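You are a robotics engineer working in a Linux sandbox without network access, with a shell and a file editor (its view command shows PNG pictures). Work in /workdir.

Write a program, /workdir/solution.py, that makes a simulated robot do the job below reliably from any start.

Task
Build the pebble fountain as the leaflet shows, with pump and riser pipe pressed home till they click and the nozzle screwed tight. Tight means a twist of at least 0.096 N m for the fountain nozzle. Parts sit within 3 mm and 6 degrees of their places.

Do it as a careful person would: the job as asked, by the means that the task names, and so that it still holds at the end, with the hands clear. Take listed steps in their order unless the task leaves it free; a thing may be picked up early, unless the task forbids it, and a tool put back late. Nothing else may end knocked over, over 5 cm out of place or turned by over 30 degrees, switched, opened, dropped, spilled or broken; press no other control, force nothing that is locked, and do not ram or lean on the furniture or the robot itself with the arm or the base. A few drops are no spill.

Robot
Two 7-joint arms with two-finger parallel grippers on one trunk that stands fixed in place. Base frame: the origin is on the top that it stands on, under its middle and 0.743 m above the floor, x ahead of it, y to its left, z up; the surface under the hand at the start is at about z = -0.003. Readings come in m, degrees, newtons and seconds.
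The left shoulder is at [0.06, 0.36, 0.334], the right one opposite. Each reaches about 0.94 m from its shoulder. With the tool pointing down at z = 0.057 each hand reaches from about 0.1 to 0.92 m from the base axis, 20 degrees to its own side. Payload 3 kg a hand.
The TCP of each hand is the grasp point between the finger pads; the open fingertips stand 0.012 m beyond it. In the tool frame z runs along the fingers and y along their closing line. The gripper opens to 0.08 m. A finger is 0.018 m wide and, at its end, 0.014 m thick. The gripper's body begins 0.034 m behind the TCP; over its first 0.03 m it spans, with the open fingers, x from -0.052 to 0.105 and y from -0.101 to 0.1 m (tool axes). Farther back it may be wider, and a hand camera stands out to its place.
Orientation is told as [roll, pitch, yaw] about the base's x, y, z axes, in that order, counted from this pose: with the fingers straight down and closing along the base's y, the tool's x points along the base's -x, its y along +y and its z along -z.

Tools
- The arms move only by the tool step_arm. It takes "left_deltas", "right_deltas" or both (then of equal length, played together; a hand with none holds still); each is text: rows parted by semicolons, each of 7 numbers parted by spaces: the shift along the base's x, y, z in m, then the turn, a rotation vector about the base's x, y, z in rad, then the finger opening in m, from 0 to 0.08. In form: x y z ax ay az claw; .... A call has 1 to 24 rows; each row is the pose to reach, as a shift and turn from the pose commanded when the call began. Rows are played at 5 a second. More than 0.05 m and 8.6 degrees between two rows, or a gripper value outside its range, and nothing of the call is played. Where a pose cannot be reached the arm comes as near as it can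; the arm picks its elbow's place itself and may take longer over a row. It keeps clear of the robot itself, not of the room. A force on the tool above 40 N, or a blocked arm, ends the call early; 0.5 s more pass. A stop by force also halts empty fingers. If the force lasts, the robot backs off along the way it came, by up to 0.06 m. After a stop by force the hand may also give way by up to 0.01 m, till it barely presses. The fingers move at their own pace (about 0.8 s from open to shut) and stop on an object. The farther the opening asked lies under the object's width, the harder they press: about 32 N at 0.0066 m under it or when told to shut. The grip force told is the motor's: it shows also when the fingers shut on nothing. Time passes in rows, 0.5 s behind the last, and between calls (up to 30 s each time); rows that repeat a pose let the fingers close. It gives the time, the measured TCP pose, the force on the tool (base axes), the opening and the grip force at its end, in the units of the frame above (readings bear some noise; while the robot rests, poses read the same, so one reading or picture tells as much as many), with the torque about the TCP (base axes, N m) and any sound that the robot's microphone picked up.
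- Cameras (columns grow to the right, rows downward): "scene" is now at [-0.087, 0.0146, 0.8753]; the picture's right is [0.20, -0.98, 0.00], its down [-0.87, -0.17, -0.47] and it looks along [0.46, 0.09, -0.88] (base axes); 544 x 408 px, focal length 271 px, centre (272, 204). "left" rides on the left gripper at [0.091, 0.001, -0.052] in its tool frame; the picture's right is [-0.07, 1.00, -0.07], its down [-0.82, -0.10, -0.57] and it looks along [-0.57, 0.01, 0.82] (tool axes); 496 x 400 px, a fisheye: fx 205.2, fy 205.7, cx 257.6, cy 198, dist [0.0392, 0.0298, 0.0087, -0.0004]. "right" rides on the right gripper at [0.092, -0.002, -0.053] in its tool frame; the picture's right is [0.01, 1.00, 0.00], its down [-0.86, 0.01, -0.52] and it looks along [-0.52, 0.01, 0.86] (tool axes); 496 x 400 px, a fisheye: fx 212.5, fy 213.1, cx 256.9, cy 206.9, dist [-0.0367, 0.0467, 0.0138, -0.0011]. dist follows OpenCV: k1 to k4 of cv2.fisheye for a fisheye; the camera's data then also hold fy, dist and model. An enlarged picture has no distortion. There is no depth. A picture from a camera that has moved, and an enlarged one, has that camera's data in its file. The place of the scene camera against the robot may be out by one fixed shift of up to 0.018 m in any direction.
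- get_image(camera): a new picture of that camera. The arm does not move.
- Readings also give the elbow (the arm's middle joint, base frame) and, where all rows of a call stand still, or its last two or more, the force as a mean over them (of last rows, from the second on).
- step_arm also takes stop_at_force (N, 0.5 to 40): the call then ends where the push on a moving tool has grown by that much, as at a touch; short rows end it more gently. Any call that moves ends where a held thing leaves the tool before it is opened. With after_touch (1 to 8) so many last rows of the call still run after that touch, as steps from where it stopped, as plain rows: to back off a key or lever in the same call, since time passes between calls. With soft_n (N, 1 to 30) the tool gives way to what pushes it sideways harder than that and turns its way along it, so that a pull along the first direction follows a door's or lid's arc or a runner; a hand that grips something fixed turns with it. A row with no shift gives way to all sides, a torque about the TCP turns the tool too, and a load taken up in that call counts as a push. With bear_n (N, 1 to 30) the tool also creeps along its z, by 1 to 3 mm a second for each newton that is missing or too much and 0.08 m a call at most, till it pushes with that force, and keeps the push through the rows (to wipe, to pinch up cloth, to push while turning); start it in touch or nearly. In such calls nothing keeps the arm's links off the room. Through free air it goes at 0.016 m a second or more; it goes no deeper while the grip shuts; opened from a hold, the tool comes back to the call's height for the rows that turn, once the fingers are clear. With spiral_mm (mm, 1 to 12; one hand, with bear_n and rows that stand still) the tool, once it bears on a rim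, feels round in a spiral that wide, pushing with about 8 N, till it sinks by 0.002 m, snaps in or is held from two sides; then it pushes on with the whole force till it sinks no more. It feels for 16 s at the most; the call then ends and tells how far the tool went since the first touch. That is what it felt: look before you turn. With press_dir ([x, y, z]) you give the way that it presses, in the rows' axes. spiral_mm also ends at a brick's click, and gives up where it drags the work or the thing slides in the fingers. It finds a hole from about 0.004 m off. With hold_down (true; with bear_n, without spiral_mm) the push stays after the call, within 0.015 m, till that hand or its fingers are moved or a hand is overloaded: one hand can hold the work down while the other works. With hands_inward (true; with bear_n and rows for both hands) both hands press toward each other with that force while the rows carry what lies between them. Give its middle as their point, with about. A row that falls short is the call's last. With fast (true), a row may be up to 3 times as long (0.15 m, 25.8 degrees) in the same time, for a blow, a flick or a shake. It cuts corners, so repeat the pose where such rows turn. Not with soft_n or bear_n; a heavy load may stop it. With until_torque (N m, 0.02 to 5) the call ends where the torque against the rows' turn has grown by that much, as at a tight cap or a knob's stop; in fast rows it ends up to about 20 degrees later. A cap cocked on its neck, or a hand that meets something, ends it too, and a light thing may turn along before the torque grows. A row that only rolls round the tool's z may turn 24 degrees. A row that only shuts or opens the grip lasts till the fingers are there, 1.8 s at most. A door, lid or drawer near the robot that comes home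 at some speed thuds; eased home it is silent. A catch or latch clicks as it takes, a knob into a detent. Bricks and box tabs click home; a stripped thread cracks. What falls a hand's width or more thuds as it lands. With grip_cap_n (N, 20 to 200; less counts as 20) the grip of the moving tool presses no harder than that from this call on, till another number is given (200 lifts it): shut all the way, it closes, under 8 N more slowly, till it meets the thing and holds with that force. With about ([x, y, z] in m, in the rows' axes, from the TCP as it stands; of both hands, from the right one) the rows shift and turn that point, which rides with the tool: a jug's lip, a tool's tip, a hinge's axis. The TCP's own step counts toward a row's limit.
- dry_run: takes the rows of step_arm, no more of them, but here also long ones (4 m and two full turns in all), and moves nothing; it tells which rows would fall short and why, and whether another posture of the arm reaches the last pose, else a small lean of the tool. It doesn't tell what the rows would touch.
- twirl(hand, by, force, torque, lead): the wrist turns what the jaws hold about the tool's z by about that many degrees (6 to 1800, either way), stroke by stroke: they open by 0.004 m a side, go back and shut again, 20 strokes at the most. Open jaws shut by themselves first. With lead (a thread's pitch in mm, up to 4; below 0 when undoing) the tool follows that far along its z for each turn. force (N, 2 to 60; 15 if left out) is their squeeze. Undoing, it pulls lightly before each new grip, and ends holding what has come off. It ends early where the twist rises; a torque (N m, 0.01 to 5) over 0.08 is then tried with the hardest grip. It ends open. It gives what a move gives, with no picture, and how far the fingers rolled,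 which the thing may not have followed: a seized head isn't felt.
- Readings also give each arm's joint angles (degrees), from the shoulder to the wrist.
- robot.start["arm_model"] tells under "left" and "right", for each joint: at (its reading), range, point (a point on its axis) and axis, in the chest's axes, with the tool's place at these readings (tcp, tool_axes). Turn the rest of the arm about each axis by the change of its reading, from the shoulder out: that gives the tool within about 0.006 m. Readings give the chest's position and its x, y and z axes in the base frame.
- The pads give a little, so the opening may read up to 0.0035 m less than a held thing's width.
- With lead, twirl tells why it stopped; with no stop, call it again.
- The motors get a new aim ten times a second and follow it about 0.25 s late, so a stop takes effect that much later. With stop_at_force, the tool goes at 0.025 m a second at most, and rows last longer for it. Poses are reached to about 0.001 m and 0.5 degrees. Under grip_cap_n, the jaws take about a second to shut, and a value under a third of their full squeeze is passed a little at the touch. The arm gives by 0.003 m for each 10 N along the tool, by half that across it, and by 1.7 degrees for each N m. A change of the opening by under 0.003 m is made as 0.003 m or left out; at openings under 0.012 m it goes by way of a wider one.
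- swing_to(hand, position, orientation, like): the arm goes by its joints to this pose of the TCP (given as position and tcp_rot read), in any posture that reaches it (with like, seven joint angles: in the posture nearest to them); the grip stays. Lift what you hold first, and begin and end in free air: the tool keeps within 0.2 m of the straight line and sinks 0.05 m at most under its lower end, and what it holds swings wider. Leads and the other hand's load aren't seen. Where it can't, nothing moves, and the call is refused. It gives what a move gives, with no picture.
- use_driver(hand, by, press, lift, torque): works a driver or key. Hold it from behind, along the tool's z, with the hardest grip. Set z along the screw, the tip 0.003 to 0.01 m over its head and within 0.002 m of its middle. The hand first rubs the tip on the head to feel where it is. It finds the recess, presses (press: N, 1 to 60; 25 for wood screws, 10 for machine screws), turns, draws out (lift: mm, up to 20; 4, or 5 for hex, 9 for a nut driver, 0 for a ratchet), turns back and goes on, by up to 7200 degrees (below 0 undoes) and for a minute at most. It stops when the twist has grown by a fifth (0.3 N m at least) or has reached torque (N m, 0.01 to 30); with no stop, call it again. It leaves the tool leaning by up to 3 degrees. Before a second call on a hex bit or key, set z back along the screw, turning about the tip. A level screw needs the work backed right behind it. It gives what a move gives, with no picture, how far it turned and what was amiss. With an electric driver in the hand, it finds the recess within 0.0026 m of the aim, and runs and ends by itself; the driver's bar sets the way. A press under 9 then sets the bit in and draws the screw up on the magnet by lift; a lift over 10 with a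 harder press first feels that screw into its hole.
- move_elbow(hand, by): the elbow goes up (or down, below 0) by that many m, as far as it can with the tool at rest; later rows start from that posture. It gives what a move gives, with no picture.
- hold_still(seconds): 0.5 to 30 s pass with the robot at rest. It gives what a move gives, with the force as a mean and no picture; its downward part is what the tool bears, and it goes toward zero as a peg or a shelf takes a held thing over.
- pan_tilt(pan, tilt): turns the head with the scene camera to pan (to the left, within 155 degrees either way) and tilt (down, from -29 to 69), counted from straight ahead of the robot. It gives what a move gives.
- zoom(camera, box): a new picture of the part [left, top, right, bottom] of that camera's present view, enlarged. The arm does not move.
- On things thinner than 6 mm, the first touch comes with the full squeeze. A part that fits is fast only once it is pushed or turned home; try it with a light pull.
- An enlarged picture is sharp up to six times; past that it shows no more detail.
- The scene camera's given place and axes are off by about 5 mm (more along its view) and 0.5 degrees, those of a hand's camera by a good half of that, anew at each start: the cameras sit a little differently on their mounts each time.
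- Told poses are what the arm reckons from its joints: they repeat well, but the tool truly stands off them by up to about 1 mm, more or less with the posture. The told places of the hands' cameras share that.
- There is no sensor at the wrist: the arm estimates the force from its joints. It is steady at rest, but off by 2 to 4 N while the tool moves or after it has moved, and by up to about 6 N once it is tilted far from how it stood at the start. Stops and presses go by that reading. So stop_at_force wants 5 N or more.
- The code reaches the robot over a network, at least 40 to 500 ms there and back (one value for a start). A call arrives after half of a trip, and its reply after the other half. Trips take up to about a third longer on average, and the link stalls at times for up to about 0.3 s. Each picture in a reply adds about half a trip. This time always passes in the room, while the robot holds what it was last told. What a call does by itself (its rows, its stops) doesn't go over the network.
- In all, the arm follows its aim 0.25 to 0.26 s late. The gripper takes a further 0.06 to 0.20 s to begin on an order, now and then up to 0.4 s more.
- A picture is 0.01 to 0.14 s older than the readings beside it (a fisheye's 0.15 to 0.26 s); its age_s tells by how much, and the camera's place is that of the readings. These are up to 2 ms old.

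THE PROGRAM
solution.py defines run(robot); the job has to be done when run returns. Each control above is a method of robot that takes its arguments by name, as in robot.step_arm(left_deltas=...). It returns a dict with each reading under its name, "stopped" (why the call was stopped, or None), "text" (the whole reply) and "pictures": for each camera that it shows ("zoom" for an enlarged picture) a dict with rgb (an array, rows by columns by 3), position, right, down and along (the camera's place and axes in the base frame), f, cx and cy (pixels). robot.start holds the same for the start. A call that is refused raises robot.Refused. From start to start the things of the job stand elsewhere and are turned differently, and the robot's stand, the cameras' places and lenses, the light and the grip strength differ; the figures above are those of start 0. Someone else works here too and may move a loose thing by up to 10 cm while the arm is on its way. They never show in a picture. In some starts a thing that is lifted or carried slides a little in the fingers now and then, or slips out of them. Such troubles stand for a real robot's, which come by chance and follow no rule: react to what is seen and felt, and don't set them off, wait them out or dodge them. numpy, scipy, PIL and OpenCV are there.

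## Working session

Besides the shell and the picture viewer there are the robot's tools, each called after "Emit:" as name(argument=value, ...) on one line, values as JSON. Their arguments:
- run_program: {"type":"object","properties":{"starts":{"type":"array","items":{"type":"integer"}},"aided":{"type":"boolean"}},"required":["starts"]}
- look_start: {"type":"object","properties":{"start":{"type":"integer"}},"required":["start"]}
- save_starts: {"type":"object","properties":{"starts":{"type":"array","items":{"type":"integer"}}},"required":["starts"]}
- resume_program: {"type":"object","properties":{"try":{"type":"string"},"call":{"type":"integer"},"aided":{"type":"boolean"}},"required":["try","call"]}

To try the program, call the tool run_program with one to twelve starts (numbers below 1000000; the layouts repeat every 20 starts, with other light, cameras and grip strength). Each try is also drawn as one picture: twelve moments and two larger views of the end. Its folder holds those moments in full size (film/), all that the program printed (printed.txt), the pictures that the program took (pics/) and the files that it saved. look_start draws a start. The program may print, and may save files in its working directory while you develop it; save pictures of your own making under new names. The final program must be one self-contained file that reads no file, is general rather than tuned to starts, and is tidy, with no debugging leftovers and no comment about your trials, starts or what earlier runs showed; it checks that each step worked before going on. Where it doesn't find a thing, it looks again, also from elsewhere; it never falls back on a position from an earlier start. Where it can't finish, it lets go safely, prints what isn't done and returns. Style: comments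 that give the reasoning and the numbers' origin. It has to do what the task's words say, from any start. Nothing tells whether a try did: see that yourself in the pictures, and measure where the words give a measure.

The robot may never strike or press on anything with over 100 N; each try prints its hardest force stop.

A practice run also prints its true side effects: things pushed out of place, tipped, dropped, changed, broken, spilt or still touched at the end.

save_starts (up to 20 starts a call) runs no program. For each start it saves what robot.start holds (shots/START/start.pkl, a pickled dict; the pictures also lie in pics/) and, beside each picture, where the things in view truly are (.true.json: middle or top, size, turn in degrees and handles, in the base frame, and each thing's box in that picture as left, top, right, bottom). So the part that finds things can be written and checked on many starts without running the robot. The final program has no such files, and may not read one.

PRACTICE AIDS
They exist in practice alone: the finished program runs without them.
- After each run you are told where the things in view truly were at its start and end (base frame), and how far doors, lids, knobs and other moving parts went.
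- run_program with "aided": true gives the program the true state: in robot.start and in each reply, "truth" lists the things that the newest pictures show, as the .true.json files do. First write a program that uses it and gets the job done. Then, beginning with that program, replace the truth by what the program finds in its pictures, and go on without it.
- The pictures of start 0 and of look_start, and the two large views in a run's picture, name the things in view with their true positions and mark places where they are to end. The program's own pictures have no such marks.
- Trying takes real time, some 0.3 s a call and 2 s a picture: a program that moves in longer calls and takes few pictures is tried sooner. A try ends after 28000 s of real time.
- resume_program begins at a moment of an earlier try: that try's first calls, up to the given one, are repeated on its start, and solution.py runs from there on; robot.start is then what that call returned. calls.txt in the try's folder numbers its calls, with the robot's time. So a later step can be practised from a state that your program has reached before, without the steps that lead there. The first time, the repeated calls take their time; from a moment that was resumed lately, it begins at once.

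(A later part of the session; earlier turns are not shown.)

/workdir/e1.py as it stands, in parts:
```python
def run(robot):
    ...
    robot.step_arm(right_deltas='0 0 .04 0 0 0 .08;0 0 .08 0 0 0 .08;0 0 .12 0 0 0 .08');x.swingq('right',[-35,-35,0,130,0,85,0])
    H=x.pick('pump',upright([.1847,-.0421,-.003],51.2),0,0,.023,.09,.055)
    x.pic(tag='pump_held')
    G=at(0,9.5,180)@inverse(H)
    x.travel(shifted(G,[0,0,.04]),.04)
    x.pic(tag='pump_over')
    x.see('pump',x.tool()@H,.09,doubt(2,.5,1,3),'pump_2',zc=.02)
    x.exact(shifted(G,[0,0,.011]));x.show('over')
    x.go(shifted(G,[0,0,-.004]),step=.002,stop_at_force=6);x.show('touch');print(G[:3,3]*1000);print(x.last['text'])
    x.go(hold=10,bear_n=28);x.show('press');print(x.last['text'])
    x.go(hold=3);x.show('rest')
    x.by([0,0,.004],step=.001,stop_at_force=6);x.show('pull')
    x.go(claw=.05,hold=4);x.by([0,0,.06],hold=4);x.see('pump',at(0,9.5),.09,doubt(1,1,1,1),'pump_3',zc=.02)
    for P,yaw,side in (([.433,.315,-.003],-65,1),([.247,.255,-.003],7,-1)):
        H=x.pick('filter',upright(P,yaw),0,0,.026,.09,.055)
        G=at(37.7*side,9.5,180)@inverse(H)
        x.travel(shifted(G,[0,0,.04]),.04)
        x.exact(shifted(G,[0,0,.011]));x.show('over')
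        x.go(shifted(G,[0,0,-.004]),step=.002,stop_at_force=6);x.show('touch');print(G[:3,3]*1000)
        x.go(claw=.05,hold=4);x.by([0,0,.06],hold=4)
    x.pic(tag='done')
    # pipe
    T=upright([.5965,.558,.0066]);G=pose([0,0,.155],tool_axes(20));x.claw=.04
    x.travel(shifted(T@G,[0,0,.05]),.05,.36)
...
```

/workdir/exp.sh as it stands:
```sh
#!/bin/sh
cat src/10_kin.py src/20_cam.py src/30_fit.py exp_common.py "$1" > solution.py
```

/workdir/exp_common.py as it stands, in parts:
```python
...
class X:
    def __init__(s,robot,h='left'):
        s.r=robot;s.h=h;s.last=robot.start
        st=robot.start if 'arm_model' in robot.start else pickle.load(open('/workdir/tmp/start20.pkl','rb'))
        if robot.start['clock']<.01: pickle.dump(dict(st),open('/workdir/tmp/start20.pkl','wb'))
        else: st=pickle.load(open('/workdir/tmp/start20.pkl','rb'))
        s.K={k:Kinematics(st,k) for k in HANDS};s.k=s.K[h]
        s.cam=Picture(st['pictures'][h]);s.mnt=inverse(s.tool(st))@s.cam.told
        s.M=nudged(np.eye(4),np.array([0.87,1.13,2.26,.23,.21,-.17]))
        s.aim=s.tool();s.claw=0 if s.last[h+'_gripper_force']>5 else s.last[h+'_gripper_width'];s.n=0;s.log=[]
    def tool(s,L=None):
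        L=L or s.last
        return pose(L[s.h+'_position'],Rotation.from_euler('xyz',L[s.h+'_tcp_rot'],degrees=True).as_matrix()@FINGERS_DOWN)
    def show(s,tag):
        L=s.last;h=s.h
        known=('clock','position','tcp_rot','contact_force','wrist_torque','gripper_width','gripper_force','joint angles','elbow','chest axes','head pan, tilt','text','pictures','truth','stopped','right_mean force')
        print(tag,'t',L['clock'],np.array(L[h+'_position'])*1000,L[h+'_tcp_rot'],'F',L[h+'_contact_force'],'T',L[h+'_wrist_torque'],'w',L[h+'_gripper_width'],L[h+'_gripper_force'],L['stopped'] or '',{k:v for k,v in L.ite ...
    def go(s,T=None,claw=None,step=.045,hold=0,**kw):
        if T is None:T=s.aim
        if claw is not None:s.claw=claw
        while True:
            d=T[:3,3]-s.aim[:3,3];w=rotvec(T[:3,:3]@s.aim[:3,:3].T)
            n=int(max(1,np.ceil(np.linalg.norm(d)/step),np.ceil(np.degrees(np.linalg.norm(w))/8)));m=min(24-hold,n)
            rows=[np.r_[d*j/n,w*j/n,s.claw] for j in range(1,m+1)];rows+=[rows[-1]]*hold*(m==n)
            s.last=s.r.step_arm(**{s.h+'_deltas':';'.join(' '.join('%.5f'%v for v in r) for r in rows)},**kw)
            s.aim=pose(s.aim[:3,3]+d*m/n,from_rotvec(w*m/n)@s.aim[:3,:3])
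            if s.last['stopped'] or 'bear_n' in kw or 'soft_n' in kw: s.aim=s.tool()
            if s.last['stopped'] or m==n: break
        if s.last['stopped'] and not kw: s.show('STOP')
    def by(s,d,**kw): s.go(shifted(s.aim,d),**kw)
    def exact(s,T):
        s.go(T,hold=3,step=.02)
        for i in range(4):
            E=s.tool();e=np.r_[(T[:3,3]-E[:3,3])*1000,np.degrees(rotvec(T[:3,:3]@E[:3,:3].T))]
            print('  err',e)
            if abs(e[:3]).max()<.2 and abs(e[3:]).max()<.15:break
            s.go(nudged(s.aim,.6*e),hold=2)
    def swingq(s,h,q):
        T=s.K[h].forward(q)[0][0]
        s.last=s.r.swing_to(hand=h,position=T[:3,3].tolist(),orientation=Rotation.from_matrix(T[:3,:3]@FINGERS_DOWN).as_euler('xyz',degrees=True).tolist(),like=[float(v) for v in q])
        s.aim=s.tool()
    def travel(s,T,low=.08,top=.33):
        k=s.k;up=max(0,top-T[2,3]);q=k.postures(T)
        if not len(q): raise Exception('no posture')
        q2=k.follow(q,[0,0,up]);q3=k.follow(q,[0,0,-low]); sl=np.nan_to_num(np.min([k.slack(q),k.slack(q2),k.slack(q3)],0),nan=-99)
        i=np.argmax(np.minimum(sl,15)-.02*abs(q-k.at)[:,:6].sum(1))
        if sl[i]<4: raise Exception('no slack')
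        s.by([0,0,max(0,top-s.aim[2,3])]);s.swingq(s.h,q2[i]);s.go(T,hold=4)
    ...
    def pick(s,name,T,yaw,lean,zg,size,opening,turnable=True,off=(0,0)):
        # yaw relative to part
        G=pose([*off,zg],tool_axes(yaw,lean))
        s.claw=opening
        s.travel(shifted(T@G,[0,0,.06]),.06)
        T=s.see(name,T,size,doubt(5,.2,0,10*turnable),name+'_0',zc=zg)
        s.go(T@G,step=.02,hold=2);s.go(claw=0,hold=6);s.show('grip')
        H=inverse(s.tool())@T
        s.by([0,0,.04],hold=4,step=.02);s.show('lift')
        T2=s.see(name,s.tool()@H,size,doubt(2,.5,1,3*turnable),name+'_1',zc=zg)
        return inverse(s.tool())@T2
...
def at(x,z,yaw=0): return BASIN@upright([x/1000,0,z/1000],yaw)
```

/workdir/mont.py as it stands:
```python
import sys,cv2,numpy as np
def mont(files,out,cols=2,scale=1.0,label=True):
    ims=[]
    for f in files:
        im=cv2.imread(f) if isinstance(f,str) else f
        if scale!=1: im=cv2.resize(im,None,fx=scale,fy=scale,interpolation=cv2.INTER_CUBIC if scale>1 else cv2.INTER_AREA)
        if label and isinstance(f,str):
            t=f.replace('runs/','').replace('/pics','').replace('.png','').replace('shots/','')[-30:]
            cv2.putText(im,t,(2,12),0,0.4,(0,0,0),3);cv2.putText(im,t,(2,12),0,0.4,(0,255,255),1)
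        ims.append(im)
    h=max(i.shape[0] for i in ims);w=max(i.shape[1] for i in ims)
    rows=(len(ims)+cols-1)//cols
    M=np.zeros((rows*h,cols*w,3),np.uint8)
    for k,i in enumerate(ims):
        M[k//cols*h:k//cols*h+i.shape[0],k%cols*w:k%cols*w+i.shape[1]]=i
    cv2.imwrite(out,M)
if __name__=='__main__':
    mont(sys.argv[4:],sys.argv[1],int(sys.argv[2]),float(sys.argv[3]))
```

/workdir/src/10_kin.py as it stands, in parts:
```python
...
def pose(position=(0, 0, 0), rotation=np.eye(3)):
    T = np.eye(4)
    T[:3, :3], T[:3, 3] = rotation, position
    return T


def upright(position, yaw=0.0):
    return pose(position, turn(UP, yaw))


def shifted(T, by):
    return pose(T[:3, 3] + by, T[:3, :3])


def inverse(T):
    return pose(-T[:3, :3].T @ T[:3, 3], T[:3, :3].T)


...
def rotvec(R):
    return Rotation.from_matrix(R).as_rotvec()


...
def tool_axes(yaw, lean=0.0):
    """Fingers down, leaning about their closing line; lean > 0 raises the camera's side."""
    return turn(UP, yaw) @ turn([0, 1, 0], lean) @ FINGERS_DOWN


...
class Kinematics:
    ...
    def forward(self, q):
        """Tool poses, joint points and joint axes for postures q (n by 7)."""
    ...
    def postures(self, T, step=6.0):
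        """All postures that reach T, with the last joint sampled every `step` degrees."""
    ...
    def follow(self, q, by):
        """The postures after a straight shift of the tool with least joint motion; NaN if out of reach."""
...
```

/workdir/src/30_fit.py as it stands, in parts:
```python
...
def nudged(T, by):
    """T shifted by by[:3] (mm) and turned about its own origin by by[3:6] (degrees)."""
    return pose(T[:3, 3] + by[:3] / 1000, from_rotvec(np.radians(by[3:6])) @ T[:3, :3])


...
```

View /workdir/tmp/a.png

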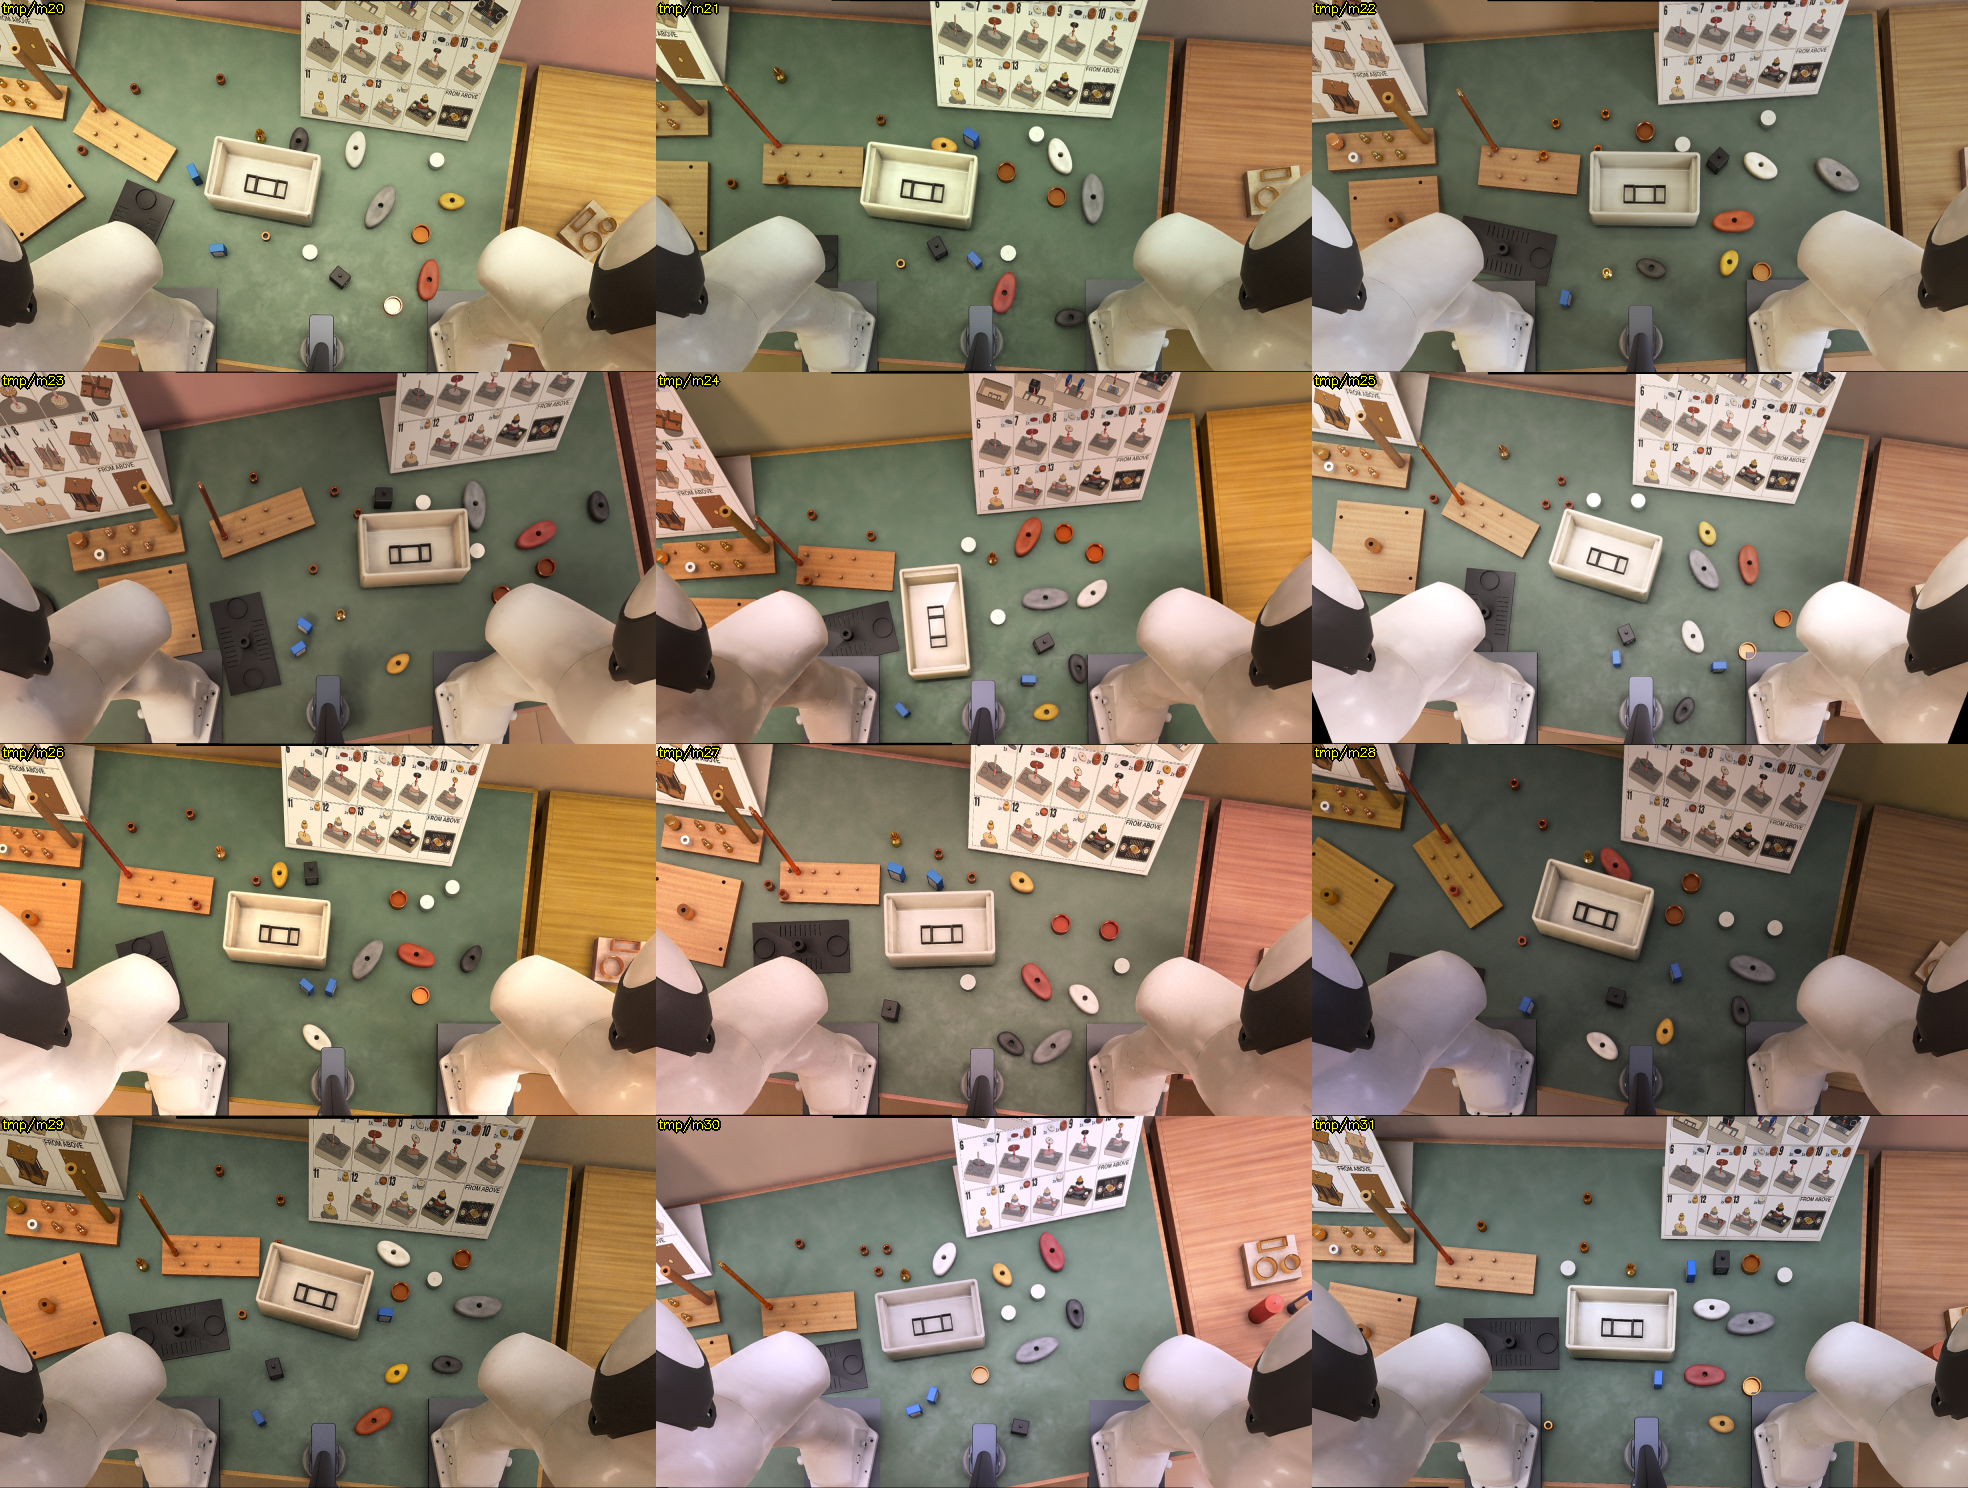

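View /workdir/tmp/b.png

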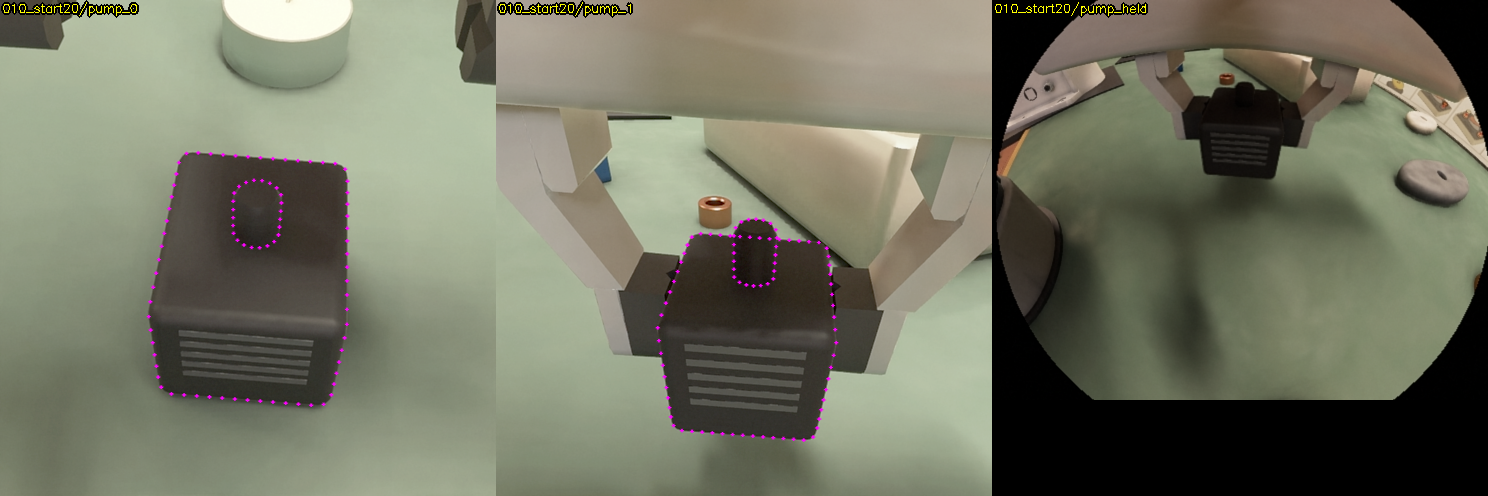

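```bash
cd /workdir && python3 - <<'EOF'
s=open('exp_common.py').read()
s=s.replace("""    def swingq(s,h,q):
        T=""","""    def swingq(s,h,q):
        q0=np.array(s.last[h+'_joint angles']);P=s.K[h].forward(np.linspace(q0,q,21))[0][:,:3,3]
        try: s.swing1(h,q)
        except s.r.Refused as e:
            print('REFUSED',e,q0,np.array(q),'dev',np.linalg.norm(P-np.linspace(P[0],P[-1],21),axis=1).max(),'sink',P[[0,-1],2].min()-P[:,2].min())
            for qq in np.linspace(q0,q,5)[1:]: s.swing1(h,qq)
    def swing1(s,h,q):
        T=""")
s=s.replace("'stopped','right_mean force')","'stopped','right_mean force','z of')")
open('exp_common.py','w').write(s)
EOF
./exp.sh e1.py
```

```text
(no output)
```

Emit:
run_program(starts=[20], aided=true)

```text
start 20: the program crashed; ended at 110 s after 55 calls; force stops 1, the hardest at 97 N; side effects: none; picture: runs/011_start20/film.png
truly, at the start (base frame, m): fountain basin middle [0.407, 0.142, 0.028], turned -100.0 degrees; filter cartridge middle [0.433, 0.315, 0.014], turned -65.0 degrees; filter cartridge middle [0.247, 0.255, 0.014], turned 7.0 degrees; fountain deck middle [0.295, 0.474, 0.007], turned -22.0 degrees; candle cup middle [0.118, -0.174, 0.004], turned -132.0 degrees; tea light middle [0.478, -0.278, 0.005], turned -15.0 degrees; candle cup middle [0.297, -0.242, 0.004], turned 72.0 degrees; tea light middle [0.246, 0.032, 0.005], turned 12.0 degrees; grey pebble middle [0.361, -0.14, 0.006], turned 149.0 degrees; spacer ring middle [0.495, 0.598, 0.003], turned -51.0 degrees; red pebble middle [0.183, -0.261, 0.006], turned -8.0 degrees; spacer ring middle [0.652, 0.47, 0.003], turned 73.0 degrees; white pebble middle [0.506, -0.077, 0.006], turned 171.0 degrees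; spacer ring middle [0.679, 0.259, 0.003], turned 88.0 degrees; black pebble middle [0.519, 0.063, 0.006], turned -14.0 degrees; spacer ring middle [0.287, 0.141, 0.003], turned -160.0 degrees
truly, at the end (base frame, m): fountain basin middle [0.407, 0.141, 0.028], turned -100.0 degrees; filter cartridge middle [0.4, 0.104, 0.024], turned 80.0 degrees; filter cartridge middle [0.247, 0.255, 0.014], turned 7.0 degrees; fountain deck middle [0.295, 0.474, 0.007], turned -22.0 degrees; candle cup middle [0.118, -0.174, 0.004], turned -132.0 degrees; tea light middle [0.478, -0.278, 0.005], turned -15.0 degrees; candle cup middle [0.297, -0.242, 0.004], turned 72.0 degrees; tea light middle [0.246, 0.032, 0.005], turned 12.0 degrees; grey pebble middle [0.361, -0.14, 0.006], turned 149.0 degrees; spacer ring middle [0.495, 0.598, 0.003], turned -51.0 degrees; red pebble middle [0.183, -0.261, 0.006], turned -8.0 degrees; white pebble middle [0.506, -0.077, 0.006], turned 171.0 degrees; spacer ring middle [0.679, 0.259, 0.003], turned 88.0 degrees; black pebble middle [0.519, 0.063, 0.006], turned -14.0 degrees; spacer ring middle [0.287, 0.141, 0.003], turned -160.0 degrees; yellow pebble middle [0.379, -0.317, 0.005], turned 85.0 degrees
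 limit at 97 N (the readings are from after the stop); the commanded pose is now the measured one {'left_mean force': [-6.12, 1.86, 28.04], 'stops so far': '1, the hardest at 97 N', 'stopped in row 5 (left hand)': 'the force on the tool passed its limit at 97 N (the readings are from after the stop); the commanded pose is now the measured one'}
grip t 76.6 [432.5 315.5  25. ] [-0.1, 0.0, -64.4] F [-0.1, -0.7, 2.5] T [0.07, -0.13, 0.14] w 0.0339 40.5  {'left_mean force': [-0.1, -0.73, 2.56], 'stops so far': '1, the hardest at 97 N'}
lift t 78.8 [431.9 315.6  64.7] [-0.1, 0.0, -64.4] F [-0.8, -0.5, 0.6] T [0.13, -0.07, -0.04] w 0.0339 39.8  {'left_mean force': [-0.86, -0.56, 0.74], 'stops so far': '1, the hardest at 97 N'}
  fit filter_1 [431.91 315.77  37.33] -64.45 [ 0.07 -0.09  0.43 -0.6  -0.21 -0.15] 1.0
REFUSED it found no way there; nothing moved [  0.1 -30.8   6.3 149.2   3.7  61.7 -60.6] [ 147.72   45.66 -120.57  138.5    40.59   73.61   84.23] dev 0.19875921113685738 sink 0.19191896411967913
  err [ 0.61 -0.38  0.76 -0.12  0.09 -0.2 ]
  err [ 0.61 -0.38 -0.34 -0.12  0.09 -0.2 ]
  err [-0.49  0.42 -0.14 -0.12  0.09 -0.2 ]
  err [-0.49  0.42 -0.14 -0.12  0.09 -0.2 ]
over t 102.9 [400.1 105.6  45.2] [-0.1, 0.5, 80.4] F [-0.5, 0.6, 0.8] T [-0.09, -0.27, 0.26] w 0.0339 40.1  {'left_mean force': [-0.54, 0.61, 0.8], 'stops so far': '1, the hardest at 97 N'}
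touch t 105.4 [400.6 105.3  34.8] [-0.1, 0.4, 80.4] F [-1.7, -0.3, 2.3] T [0.05, -0.39, 0.25] w 0.0339 40.5 stopped in row 8 (left hand): the force on the tool changed by as much as was asked; the commanded pose now lies on the row's line, as far along as the tool got {'stops so far': '1, the hardest at 97 N', 'stopped in row 8 (left hand)': "the force on the tool changed by as much as was asked; the commanded pose now lies on the row's line, as far along as the tool got"}
[400.61 105.32  33.86]
Traceback (most recent call last):
  File "solution.py", line 501, in run
    H=x.pick('filter',upright(P,yaw),0,0,.026,.09,.055)
  File "solution.py", line 476, in pick
    s.travel(shifted(T@G,[0,0,.06]),.06)
    ~~~~~~~~^^^^^^^^^^^^^^^^^^^^^^^^^^^^
  File "solution.py", line 456, in travel
    if sl[i]<4: raise Exception('no slack')
                ^^^^^^^^^^^^^^^^^^^^^^^^^^^
Exception: no slack
```

```bash
cd /workdir && grep -v '^right_\|^chest\|^head\|^left_\|^clock' runs/011_start20/printed.txt | cut -c1-420 | head -42; python3 mont.py tmp/b.png 3 .8 runs/011_start20/pump_[23]*.png runs/011_start20/filter*.png
```

```text
  fit pump_0 [184.67 -42.13  -2.9 ] 51.13 [-0.03 -0.03  0.1   0.   -0.   -0.07] 0.88
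grip t 16.0 [184.4 -42.   19.7] [0.1, 0.3, 51.5] F [-0.3, -0.3, 1.9] T [0.01, -0.07, 0.16] w 0.0348 40.0  {'left_mean force': [-0.31, -0.17, 2.16]}
lift t 18.2 [184.6 -42.2  59.9] [0.2, 0.3, 51.5] F [0.2, -0.8, 0.5] T [0.22, -0.07, 0.02] w 0.0348 40.1  {'left_mean force': [0.21, -0.63, 0.61]}
  fit pump_1 [184.56 -41.92  37.15] 51.62 [-0.27  0.38 -0.15 -0.1   0.07  0.5 ] 0.81
REFUSED it found no way there; nothing moved [  9.6 -40.9  55.6 139.8  35.4  70.4  95.4] [ 144.92   48.25 -122.4   140.67   40.9    74.96   78.58] dev 0.20032446613289728 sink 0.19754156881204762
  fit pump_2 [406.53 142.8   44.8 ] 80.22 [-0.05  0.21 -0.05  0.03  0.06 -0.01] 0.84
  err [ 0.19 -0.33  1.25 -0.08  0.02 -0.07]
  err [ 0.19 -0.33  0.85 -0.08  0.02 -0.07]
  err [ 0.29 -0.33  0.05 -0.08  0.02 -0.07]
  err [-1.01  0.47  0.35 -0.08  0.02 -0.07]
over t 45.0 [406.7 142.2  40.5] [0.1, 0.1, 80.1] F [-0.2, -0.8, 1.6] T [0.13, -0.29, -0.01] w 0.0348 40.0  {'left_mean force': [-0.21, -0.8, 1.66]}
touch t 47.4 [406.8 141.5  31.1] [0.1, 0.2, 80.1] F [0.3, -1.2, 1.1] T [0.15, 0.06, 0.13] w 0.0348 39.6 stopped in row 7 (left hand): the force on the tool changed by as much as was asked; the commanded pose now lies on the row's line, as far along as the tool got {'stopped in row 7 (left hand)': "the force on the tool changed by as much as was asked; the commanded pose now lies on the row's line, as far along as the
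[406.99 141.77  29.25]
left joints allow a turn about the tool's z of: [360.0, -60.0]
stopped in row 7 (left hand): the force on the tool changed by as much as was asked; the commanded pose now lies on the row's line, as far along as the tool got
press t 50.6 [406.8 141.7  29.8] [0.1, 0.2, 80.1] F [-6.4, 0.1, 27.4] T [0.16, 0.12, 0.21] w 0.0348 40.2  {'left_mean force': [-6.02, 0.1, 25.37], 'heard': 'snap'}
left joints allow a turn about the tool's z of: [360.0, -60.0]
heard: snap
rest t 52.4 [406.8 141.7  29.8] [0.1, 0.2, 80.1] F [-6.4, 0.1, 27.4] T [0.14, 0.13, 0.22] w 0.0348 39.9  {'left_mean force': [-6.45, 0.15, 27.34]}
pull t 54.2 [406.7 141.7  29.8] [0.1, 0.2, 80.1] F [-3.2, -0.4, 14.5] T [0.15, 0.1, 0.22] w 0.0348 40.3  {}
  fit pump_3 [406.7  141.62   7.38] -99.82 [-0.17 -0.42  0.88  0.2  -0.05  0.03] 0.84
  fit filter_0 [432.44 315.76  -2.8 ] -64.3 [-0.56  0.76  0.2   0.    0.    0.7 ] 1.0
STOP t 73.8 [432.6 315.5  24.8] [-0.3, 0.0, -64.3] F [0.0, -0.9, 3.1] T [0.05, -0.09, 0.15] w 0.0548 0.2 stopped in row 5 (left hand): the force on the tool passed its limit at 97 N (the readings are from after the stop); the commanded pose is now the measured one {'left_mean force': [-6.12, 1.86, 28.04], 'stops so far': '1, the hardest at 97 N', 'stopped in row 5 (left hand)': 'the force on the tool passed its limit
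grip t 76.6 [432.5 315.5  25. ] [-0.1, 0.0, -64.4] F [-0.1, -0.7, 2.5] T [0.07, -0.13, 0.14] w 0.0339 40.5  {'left_mean force': [-0.1, -0.73, 2.56], 'stops so far': '1, the hardest at 97 N'}
lift t 78.8 [431.9 315.6  64.7] [-0.1, 0.0, -64.4] F [-0.8, -0.5, 0.6] T [0.13, -0.07, -0.04] w 0.0339 39.8  {'left_mean force': [-0.86, -0.56, 0.74], 'stops so far': '1, the hardest at 97 N'}
  fit filter_1 [431.91 315.77  37.33] -64.45 [ 0.07 -0.09  0.43 -0.6  -0.21 -0.15] 1.0
REFUSED it found no way there; nothing moved [  0.1 -30.8   6.3 149.2   3.7  61.7 -60.6] [ 147.72   45.66 -120.57  138.5    40.59   73.61   84.23] dev 0.19875921113685738 sink 0.19191896411967913
  err [ 0.61 -0.38  0.76 -0.12  0.09 -0.2 ]
  err [ 0.61 -0.38 -0.34 -0.12  0.09 -0.2 ]
  err [-0.49  0.42 -0.14 -0.12  0.09 -0.2 ]
  err [-0.49  0.42 -0.14 -0.12  0.09 -0.2 ]
over t 102.9 [400.1 105.6  45.2] [-0.1, 0.5, 80.4] F [-0.5, 0.6, 0.8] T [-0.09, -0.27, 0.26] w 0.0339 40.1  {'left_mean force': [-0.54, 0.61, 0.8], 'stops so far': '1, the hardest at 97 N'}
touch t 105.4 [400.6 105.3  34.8] [-0.1, 0.4, 80.4] F [-1.7, -0.3, 2.3] T [0.05, -0.39, 0.25] w 0.0339 40.5 stopped in row 8 (left hand): the force on the tool changed by as much as was asked; the commanded pose now lies on the row's line, as far along as the tool got {'stops so far': '1, the hardest at 97 N', 'stopped in row 8 (left hand)': "the force on the tool changed by as much as was asked; the commanded pose n
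[400.61 105.32  33.86]
Traceback (most recent call last):
  File "solution.py", line 501, in run
    H=x.pick('filter',upright(P,yaw),0,0,.026,.09,.055)
  File "solution.py", line 476, in pick
```

View /workdir/tmp/b.png

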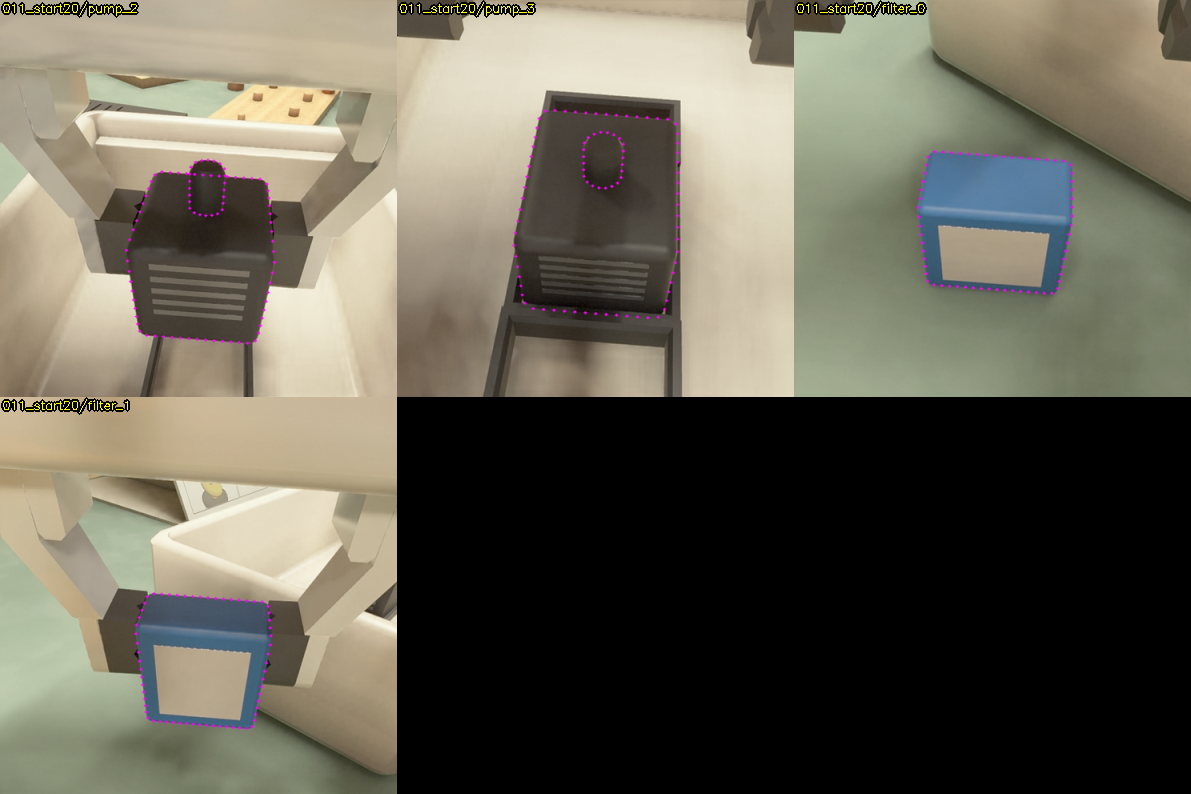

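```bash
cd /workdir
cat > e2.py <<'EOF'
def run(robot):
    x=X(robot);k=x.k
    robot.step_arm(right_deltas='0 0 .04 0 0 0 .08;0 0 .08 0 0 0 .08;0 0 .12 0 0 0 .08');x.swingq('right',[-35,-35,0,130,0,85,0])
    def err(T):
        E=x.tool();return np.r_[(T[:3,3]-E[:3,3])*1000,np.degrees(rotvec(T[:3,:3]@E[:3,:3].T))]
    def rows(Ts,**kw):
        R=[np.r_[T[:3,3]-x.aim[:3,3],rotvec(T[:3,:3]@x.aim[:3,:3].T),x.claw] for T in Ts]
        x.last=robot.step_arm(left_deltas=';'.join(' '.join('%.5f'%v for v in r) for r in R),**kw);x.aim=Ts[-1]
    for P,yaw,lean in (([.4,.14,.2],-10,0),([.35,.0,.22],-100,45),([.45,.2,.2],-100,0),([.3,-.1,.2],-10,45),([.4,.1,.2],80,0)):
        T=pose(P,tool_axes(yaw,lean));q=k.postures(shifted(T,[0,0,.1]));q=q[np.argmin(abs(q[:,2])+abs(q[:,0]))]
        x.swingq('left',q);print('swing',err(shifted(T,[0,0,.1])),q);x.aim=shifted(T,[0,0,.1])
        x.go(T,step=.02,hold=2);print(' down ',err(T))
        x.go(hold=8);print(' wait ',err(T))
        q=np.array(x.last['left_joint angles']);dq=k.follow(q,[0,0,.01])[0]-q
        F=k.forward([q,q+.5*np.sign(dq)])[0];E=inverse(F[0])@F[1]
        for i in range(3):
            A=nudged(x.aim,err(T)*(i>0));rows([A@E,A@E,A,A,A]);print(' learn',err(T))
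        for i in range(2):
            x.by([0,0,-.006],step=.003,stop_at_force=8);T=shifted(T,[0,0,-.006]);print(' lower',err(T))
        e=np.r_[(F[1]-F[0])[:3,3]*1000,np.degrees(rotvec(F[1,:3,:3]@F[0,:3,:3].T))]
        rows([nudged(T,e*(-.7)**(j//2)) for j in range(16)]+[T,T]);print(' dith ',err(T))
        x.by([0,0,.12])
EOF
./exp.sh e2.py
```

```text
(no output)
```

Emit:
run_program(starts=[20], aided=true)

```text
start 20: the program ran to its end; ended at 122 s after 52 calls; force stops 0; side effects: none; picture: runs/012_start20/film.png
truly, at the start (base frame, m): fountain basin middle [0.407, 0.142, 0.028], turned -100.0 degrees; filter cartridge middle [0.433, 0.315, 0.014], turned -65.0 degrees; filter cartridge middle [0.247, 0.255, 0.014], turned 7.0 degrees; fountain deck middle [0.295, 0.474, 0.007], turned -22.0 degrees; candle cup middle [0.118, -0.174, 0.004], turned -132.0 degrees; tea light middle [0.478, -0.278, 0.005], turned -15.0 degrees; candle cup middle [0.297, -0.242, 0.004], turned 72.0 degrees; tea light middle [0.246, 0.032, 0.005], turned 12.0 degrees; grey pebble middle [0.361, -0.14, 0.006], turned 149.0 degrees; spacer ring middle [0.495, 0.598, 0.003], turned -51.0 degrees; red pebble middle [0.183, -0.261, 0.006], turned -8.0 degrees; spacer ring middle [0.652, 0.47, 0.003], turned 73.0 degrees; white pebble middle [0.506, -0.077, 0.006], turned 171.0 degrees; spacer ring middle [0.679, 0.259, 0.003], turned 88.0 degrees; black pebble middle [0.519, 0.063, 0.006], turned -14.0 degrees; spacer ring middle [0.287, 0.141, 0.003], turned -160.0 degrees
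truly, at the end (base frame, m): fountain basin middle [0.407, 0.142, 0.028], turned -100.0 degrees; filter cartridge middle [0.433, 0.315, 0.014], turned -65.0 degrees; filter cartridge middle [0.247, 0.255, 0.014], turned 7.0 degrees; fountain deck middle [0.295, 0.474, 0.007], turned -22.0 degrees; candle cup middle [0.118, -0.174, 0.004], turned -132.0 degrees; tea light middle [0.478, -0.278, 0.005], turned -15.0 degrees; candle cup middle [0.297, -0.242, 0.004], turned 72.0 degrees; tea light middle [0.246, 0.032, 0.005], turned 12.0 degrees; grey pebble middle [0.361, -0.14, 0.006], turned 149.0 degrees; spacer ring middle [0.495, 0.598, 0.003], turned -51.0 degrees; red pebble middle [0.183, -0.261, 0.006], turned -8.0 degrees; spacer ring middle [0.652, 0.47, 0.003], turned 73.0 degrees; white pebble middle [0.506, -0.077, 0.006], turned 171.0 degrees; spacer ring middle [0.679, 0.259, 0.003], turned 88.0 degrees; black pebble middle [0.519, 0.063, 0.006], turned -14.0 degrees; spacer ring middle [0.287, 0.141, 0.003], turned -160.0 degrees
swing [ 0.2   0.2   0.    0.33  0.15 -0.1 ] [  0.06 -26.59  31.67 146.87  16.22  57.27  10.  ]
 down  [-0.1   0.1   0.4   0.31  0.05 -0.1 ]
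 wait  [-0.1   0.1   0.2   0.21  0.06 -0.1 ]
 learn [-0.5   0.5  -0.5  -0.1   0.02 -0.1 ]
 learn [ 0.4  -0.8   0.8   0.1  -0.02  0.1 ]
 learn [ 0.    0.5  -0.3   0.12  0.08  0.1 ]
 lower [ 0.1   0.4  -0.3   0.12  0.08  0.1 ]
 lower [0.2  0.4  0.   0.12 0.08 0.1 ]
 dith  [ 0.   -0.4   0.4   0.12  0.08  0.1 ]
swing [-0.5  -0.1   0.    0.09 -0.09 -0.17] [ 62.02   7.71   0.89 111.73 -25.63  98.28 -32.  ]
 down  [ 0.   -0.1  -0.3   0.2  -0.03 -0.2 ]
 wait  [ 0.   -0.2  -0.3   0.2  -0.03 -0.2 ]
 learn [ 0.3   0.   -0.3   0.27 -0.19  0.06]
 learn [ 0.4   0.3   0.5  -0.37  0.21  0.14]
 learn [-1.  -0.9 -0.4 -0.  -0.  -0.1]
 lower [-1.  -0.4  0.2 -0.  -0.  -0.1]
 lower [-0.8  -0.3   0.1  -0.1   0.02 -0.1 ]
 dith  [ 0.1  -0.5   0.4  -0.01 -0.07  0.13]
swing [ 0.3  -0.2   0.   -0.02 -0.1  -0.1 ] [ 14.94 -19.8    7.17 144.57   2.95  55.12 -80.  ]
 down  [-0.2  -0.3  -0.1  -0.21 -0.06 -0.2 ]
 wait  [-0.2  -0.3  -0.2  -0.21 -0.06 -0.2 ]
 learn [ 0.1   0.1  -0.2   0.31  0.05 -0.2 ]
 learn [ 0.1   0.2  -0.3  -0.21 -0.06  0.4 ]
 learn [-0.2  -0.6   0.6  -0.21 -0.06 -0.1 ]
 lower [ 0.   -0.2   0.6  -0.21 -0.06 -0.1 ]
 lower [-0.4  -0.3   0.8  -0.21 -0.06 -0.1 ]
 dith  [ 0.1  -0.2   0.2   0.12  0.08 -0.1 ]
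swing [0.   0.   0.   0.02 0.1  0.  ] [ 28.73  18.51  25.28 102.61  22.43  94.29  40.  ]
 down  [-0.3   0.3  -0.1   0.09  0.09 -0.07]
 wait  [-0.3   0.3  -0.2   0.09  0.09  0.03]
 learn [ 0.  -0.2  0.1 -0.  -0.  -0. ]
 learn [0.1  0.   0.   0.02 0.1  0.  ]
 learn [-0.3   0.   -0.1   0.02  0.1   0.  ]
 lower [-0.3 -0.1  0.4 -0.  -0.  -0. ]
 lower [-0.4 -0.1 -0.1 -0.  -0.  -0. ]
 dith  [ 0.   -0.3   0.5   0.09  0.09 -0.17]
swing [-0.3  -0.2   0.3  -0.02 -0.1  -0.1 ] [  2.5  -22.15  33.64 143.12  14.51  56.47 106.  ]
 down  [ 0.4   0.    0.    0.08 -0.12 -0.1 ]
 wait  [ 0.4  -0.1  -0.1   0.08 -0.12 -0.1 ]
 learn [ 0.4   0.1   0.    0.08 -0.12 -0.1 ]
 learn [-0.6   0.   -0.5  -0.03  0.41 -0.1 ]
 learn [ 0.6   0.4   0.6   0.08 -0.12  0.4 ]
 lower [ 0.6  -0.6   0.2   0.08 -0.12  0.4 ]
 lower [ 0.8  -0.6   0.6   0.08 -0.12  0.4 ]
 dith  [ 0.1  -0.3   0.5  -0.12 -0.08 -0.  ]
```

```bash
cd /workdir
python3 - <<'EOF'
s=open('exp_common.py').read()
s=s.replace("-.02*abs(q-k.at)[:,:6].sum(1))","-.1*abs(q-k.at)[:,:6].sum(1))")
a=s.index("        for i in range(4):\n            E=s.tool()");b=s.index("    def swingq")
s=s[:a]+s[b:]
s=s.replace("        s.aim=s.tool()\n    def travel","        if h==s.h:s.aim=T\n    def travel")
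s=s.replace("L['stopped'] or '',{k:v for k,v in L.items() if not k.endswith(known)})","(L['stopped'] or '')[:90],{k:v for k,v in L.items() if not k.endswith(known) and not k.startswith('stop') and 'mean' not in k})")
s=s.replace("s.go(T@G,step=.02,hold=2);s.go(claw=0,hold=6)","s.go(T@G,step=.01,hold=2,stop_at_force=10);s.go(claw=0,hold=6)")
s=s.replace("in kw: s.aim=s.tool()","in kw: s.aim=shifted(s.tool(),[0,0,-3e-4*s.last[s.h+'_contact_force'][2]*('bear_n' in kw)])")
open('exp_common.py','w').write(s)
s=open('e1.py').read()
s=s.replace(",([.247,.255,-.003],7,-1))",",)").replace("0,0,.026,","0,0,.031,").replace(";print(x.last['text'])","").replace("9.5","10.3").replace("38.5","39.3")
s=s.replace("x.by([0,0,.004],step=.001,stop_at_force=6)","x.by([0,0,.009],step=.003,hold=3)")
open('e1.py','w').write(s)
EOF
./exp.sh e1.py
```

```text
(no output)
```

Emit:
run_program(starts=[20], aided=true)

```text
start 20: the program crashed; ended at 69 s after 32 calls; force stops 0; side effects: tf filter0 is still touched; picture: runs/013_start20/film.png
truly, at the start (base frame, m): fountain basin middle [0.407, 0.142, 0.028], turned -100.0 degrees; filter cartridge middle [0.433, 0.315, 0.014], turned -65.0 degrees; filter cartridge middle [0.247, 0.255, 0.014], turned 7.0 degrees; fountain deck middle [0.295, 0.474, 0.007], turned -22.0 degrees; candle cup middle [0.118, -0.174, 0.004], turned -132.0 degrees; tea light middle [0.478, -0.278, 0.005], turned -15.0 degrees; candle cup middle [0.297, -0.242, 0.004], turned 72.0 degrees; tea light middle [0.246, 0.032, 0.005], turned 12.0 degrees; grey pebble middle [0.361, -0.14, 0.006], turned 149.0 degrees; spacer ring middle [0.495, 0.598, 0.003], turned -51.0 degrees; red pebble middle [0.183, -0.261, 0.006], turned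 -8.0 degrees; spacer ring middle [0.652, 0.47, 0.003], turned 73.0 degrees; white pebble middle [0.506, -0.077, 0.006], turned 171.0 degrees; spacer ring middle [0.679, 0.259, 0.003], turned 88.0 degrees; black pebble middle [0.519, 0.063, 0.006], turned -14.0 degrees; spacer ring middle [0.287, 0.141, 0.003], turned -160.0 degrees
truly, at the end (base frame, m): fountain basin middle [0.407, 0.142, 0.028], turned -100.0 degrees; filter cartridge middle [0.432, 0.315, 0.054], turned -65.0 degrees; filter cartridge middle [0.247, 0.255, 0.014], turned 7.0 degrees; fountain deck middle [0.295, 0.474, 0.007], turned -22.0 degrees; candle cup middle [0.118, -0.174, 0.004], turned -132.0 degrees; tea light middle [0.478, -0.278, 0.005], turned -15.0 degrees; candle cup middle [0.297, -0.242, 0.004], turned 72.0 degrees; tea light middle [0.246, 0.032, 0.005], turned 12.0 degrees; grey pebble middle [0.361, -0.14, 0.006], turned 149.0 degrees; spacer ring middle [0.495, 0.598, 0.003], turned -51.0 degrees; red pebble middle [0.183, -0.261, 0.006], turned -8.0 degrees; white pebble middle [0.506, -0.077, 0.006], turned 171.0 degrees; spacer ring middle [0.679, 0.259, 0.003], turned 88.0 degrees; black pebble middle [0.519, 0.063, 0.006], turned -14.0 degrees; spacer ring middle [0.287, 0.141, 0.003], turned -160.0 degrees; yellow pebble middle [0.379, -0.317, 0.005], turned 85.0 degrees
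  fit pump_0 [184.71 -42.13  -2.89] 51.11 [ 0.01 -0.03  0.11  0.   -0.   -0.09] 0.92
grip t 17.9 [185.  -41.9  19.8] [-0.1, -0.1, 51.0] F [-1.0, -0.7, 0.6] T [0.05, -0.27, 0.23] w 0.0348 40.0  {}
lift t 20.1 [184.7 -42.   60.2] [-0.1, 0.0, 51.0] F [-1.1, -0.4, -0.2] T [0.15, -0.26, -0.05] w 0.0348 40.1  {}
  fit pump_1 [184.47 -42.06  37.46] 51.18 [ 0.08  0.2  -0.05 -0.09 -0.05  0.07] 0.82
  fit pump_2 [406.41 142.24  47.23] 80.08 [ 0.11  0.26  0.27 -0.02  0.01 -0.1 ] 0.84
over t 32.9 [407.1 141.7  41.4] [0.0, -0.1, 80.0] F [-0.8, 0.1, 0.9] T [0.03, -0.23, 0.07] w 0.0348 39.9  {}
touch t 35.4 [407.3 142.   30.9] [0.0, -0.1, 80.0] F [-2.0, -1.3, 5.3] T [0.27, -0.19, 0.18] w 0.0348 39.9 stopped in row 7 (left hand): the force on the tool changed by as much as was asked; the c {}
[407.07 142.15  30.05]
press t 38.5 [406.9 142.4  29.7] [0.0, 0.0, 80.1] F [-8.0, 3.9, 28.1] T [0.22, -0.09, 0.17] w 0.0348 39.7  {'heard': 'snap'}
rest t 40.4 [406.9 142.3  29.7] [0.0, 0.0, 80.1] F [-8.0, 3.9, 27.9] T [0.23, -0.09, 0.17] w 0.0348 39.9  {}
pull t 42.6 [406.9 142.3  29.7] [0.0, 0.0, 80.1] F [-0.4, -0.6, 2.0] T [0.12, -0.22, 0.21] w 0.0348 39.5  {}
  fit pump_3 [406.96 141.52   7.63] -99.86 [ 0.09 -0.52  0.33  0.26  0.08 -0.01] 0.85
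  fit filter_0 [432.53 315.7   -2.99] -64.32 [-0.47  0.7   0.01 -0.    0.    0.68] 1.0
grip t 65.5 [432.5 315.8  27.7] [0.0, 0.0, -64.2] F [0.6, -0.9, 2.4] T [0.17, -0.13, 0.16] w 0.0339 40.2  {}
lift t 67.7 [432.3 315.4  67.8] [0.0, 0.0, -64.2] F [0.5, -0.5, 0.8] T [0.23, 0.05, -0.03] w 0.0339 39.9  {}
  fit filter_1 [432.11 315.34  37.51] -64.51 [-0.22  0.05  0.41 -0.53 -0.13 -0.19] 1.0
Traceback (most recent call last):
  File "solution.py", line 498, in run
    x.travel(shifted(G,[0,0,.04]),.04)
    ~~~~~~~~^^^^^^^^^^^^^^^^^^^^^^^^^^
  File "solution.py", line 451, in travel
    if sl[i]<4: raise Exception('no slack')
                ^^^^^^^^^^^^^^^^^^^^^^^^^^^
Exception: no slack
```

```bash
cd /workdir && python3 - <<'EOF'
s=open('e1.py').read()
a=s.index("    robot.step_arm");b=s.index("        G=at(37.7")
s=s[:a]+"    for side in (1,):\n        H=inverse(x.tool())@upright([.43215,.31534,.0372],-64.4)\n"+s[b:].replace("10.3,180","10.3,0")
open('e3.py','w').write(s)
EOF
./exp.sh e3.py
```

```text
(no output)
```

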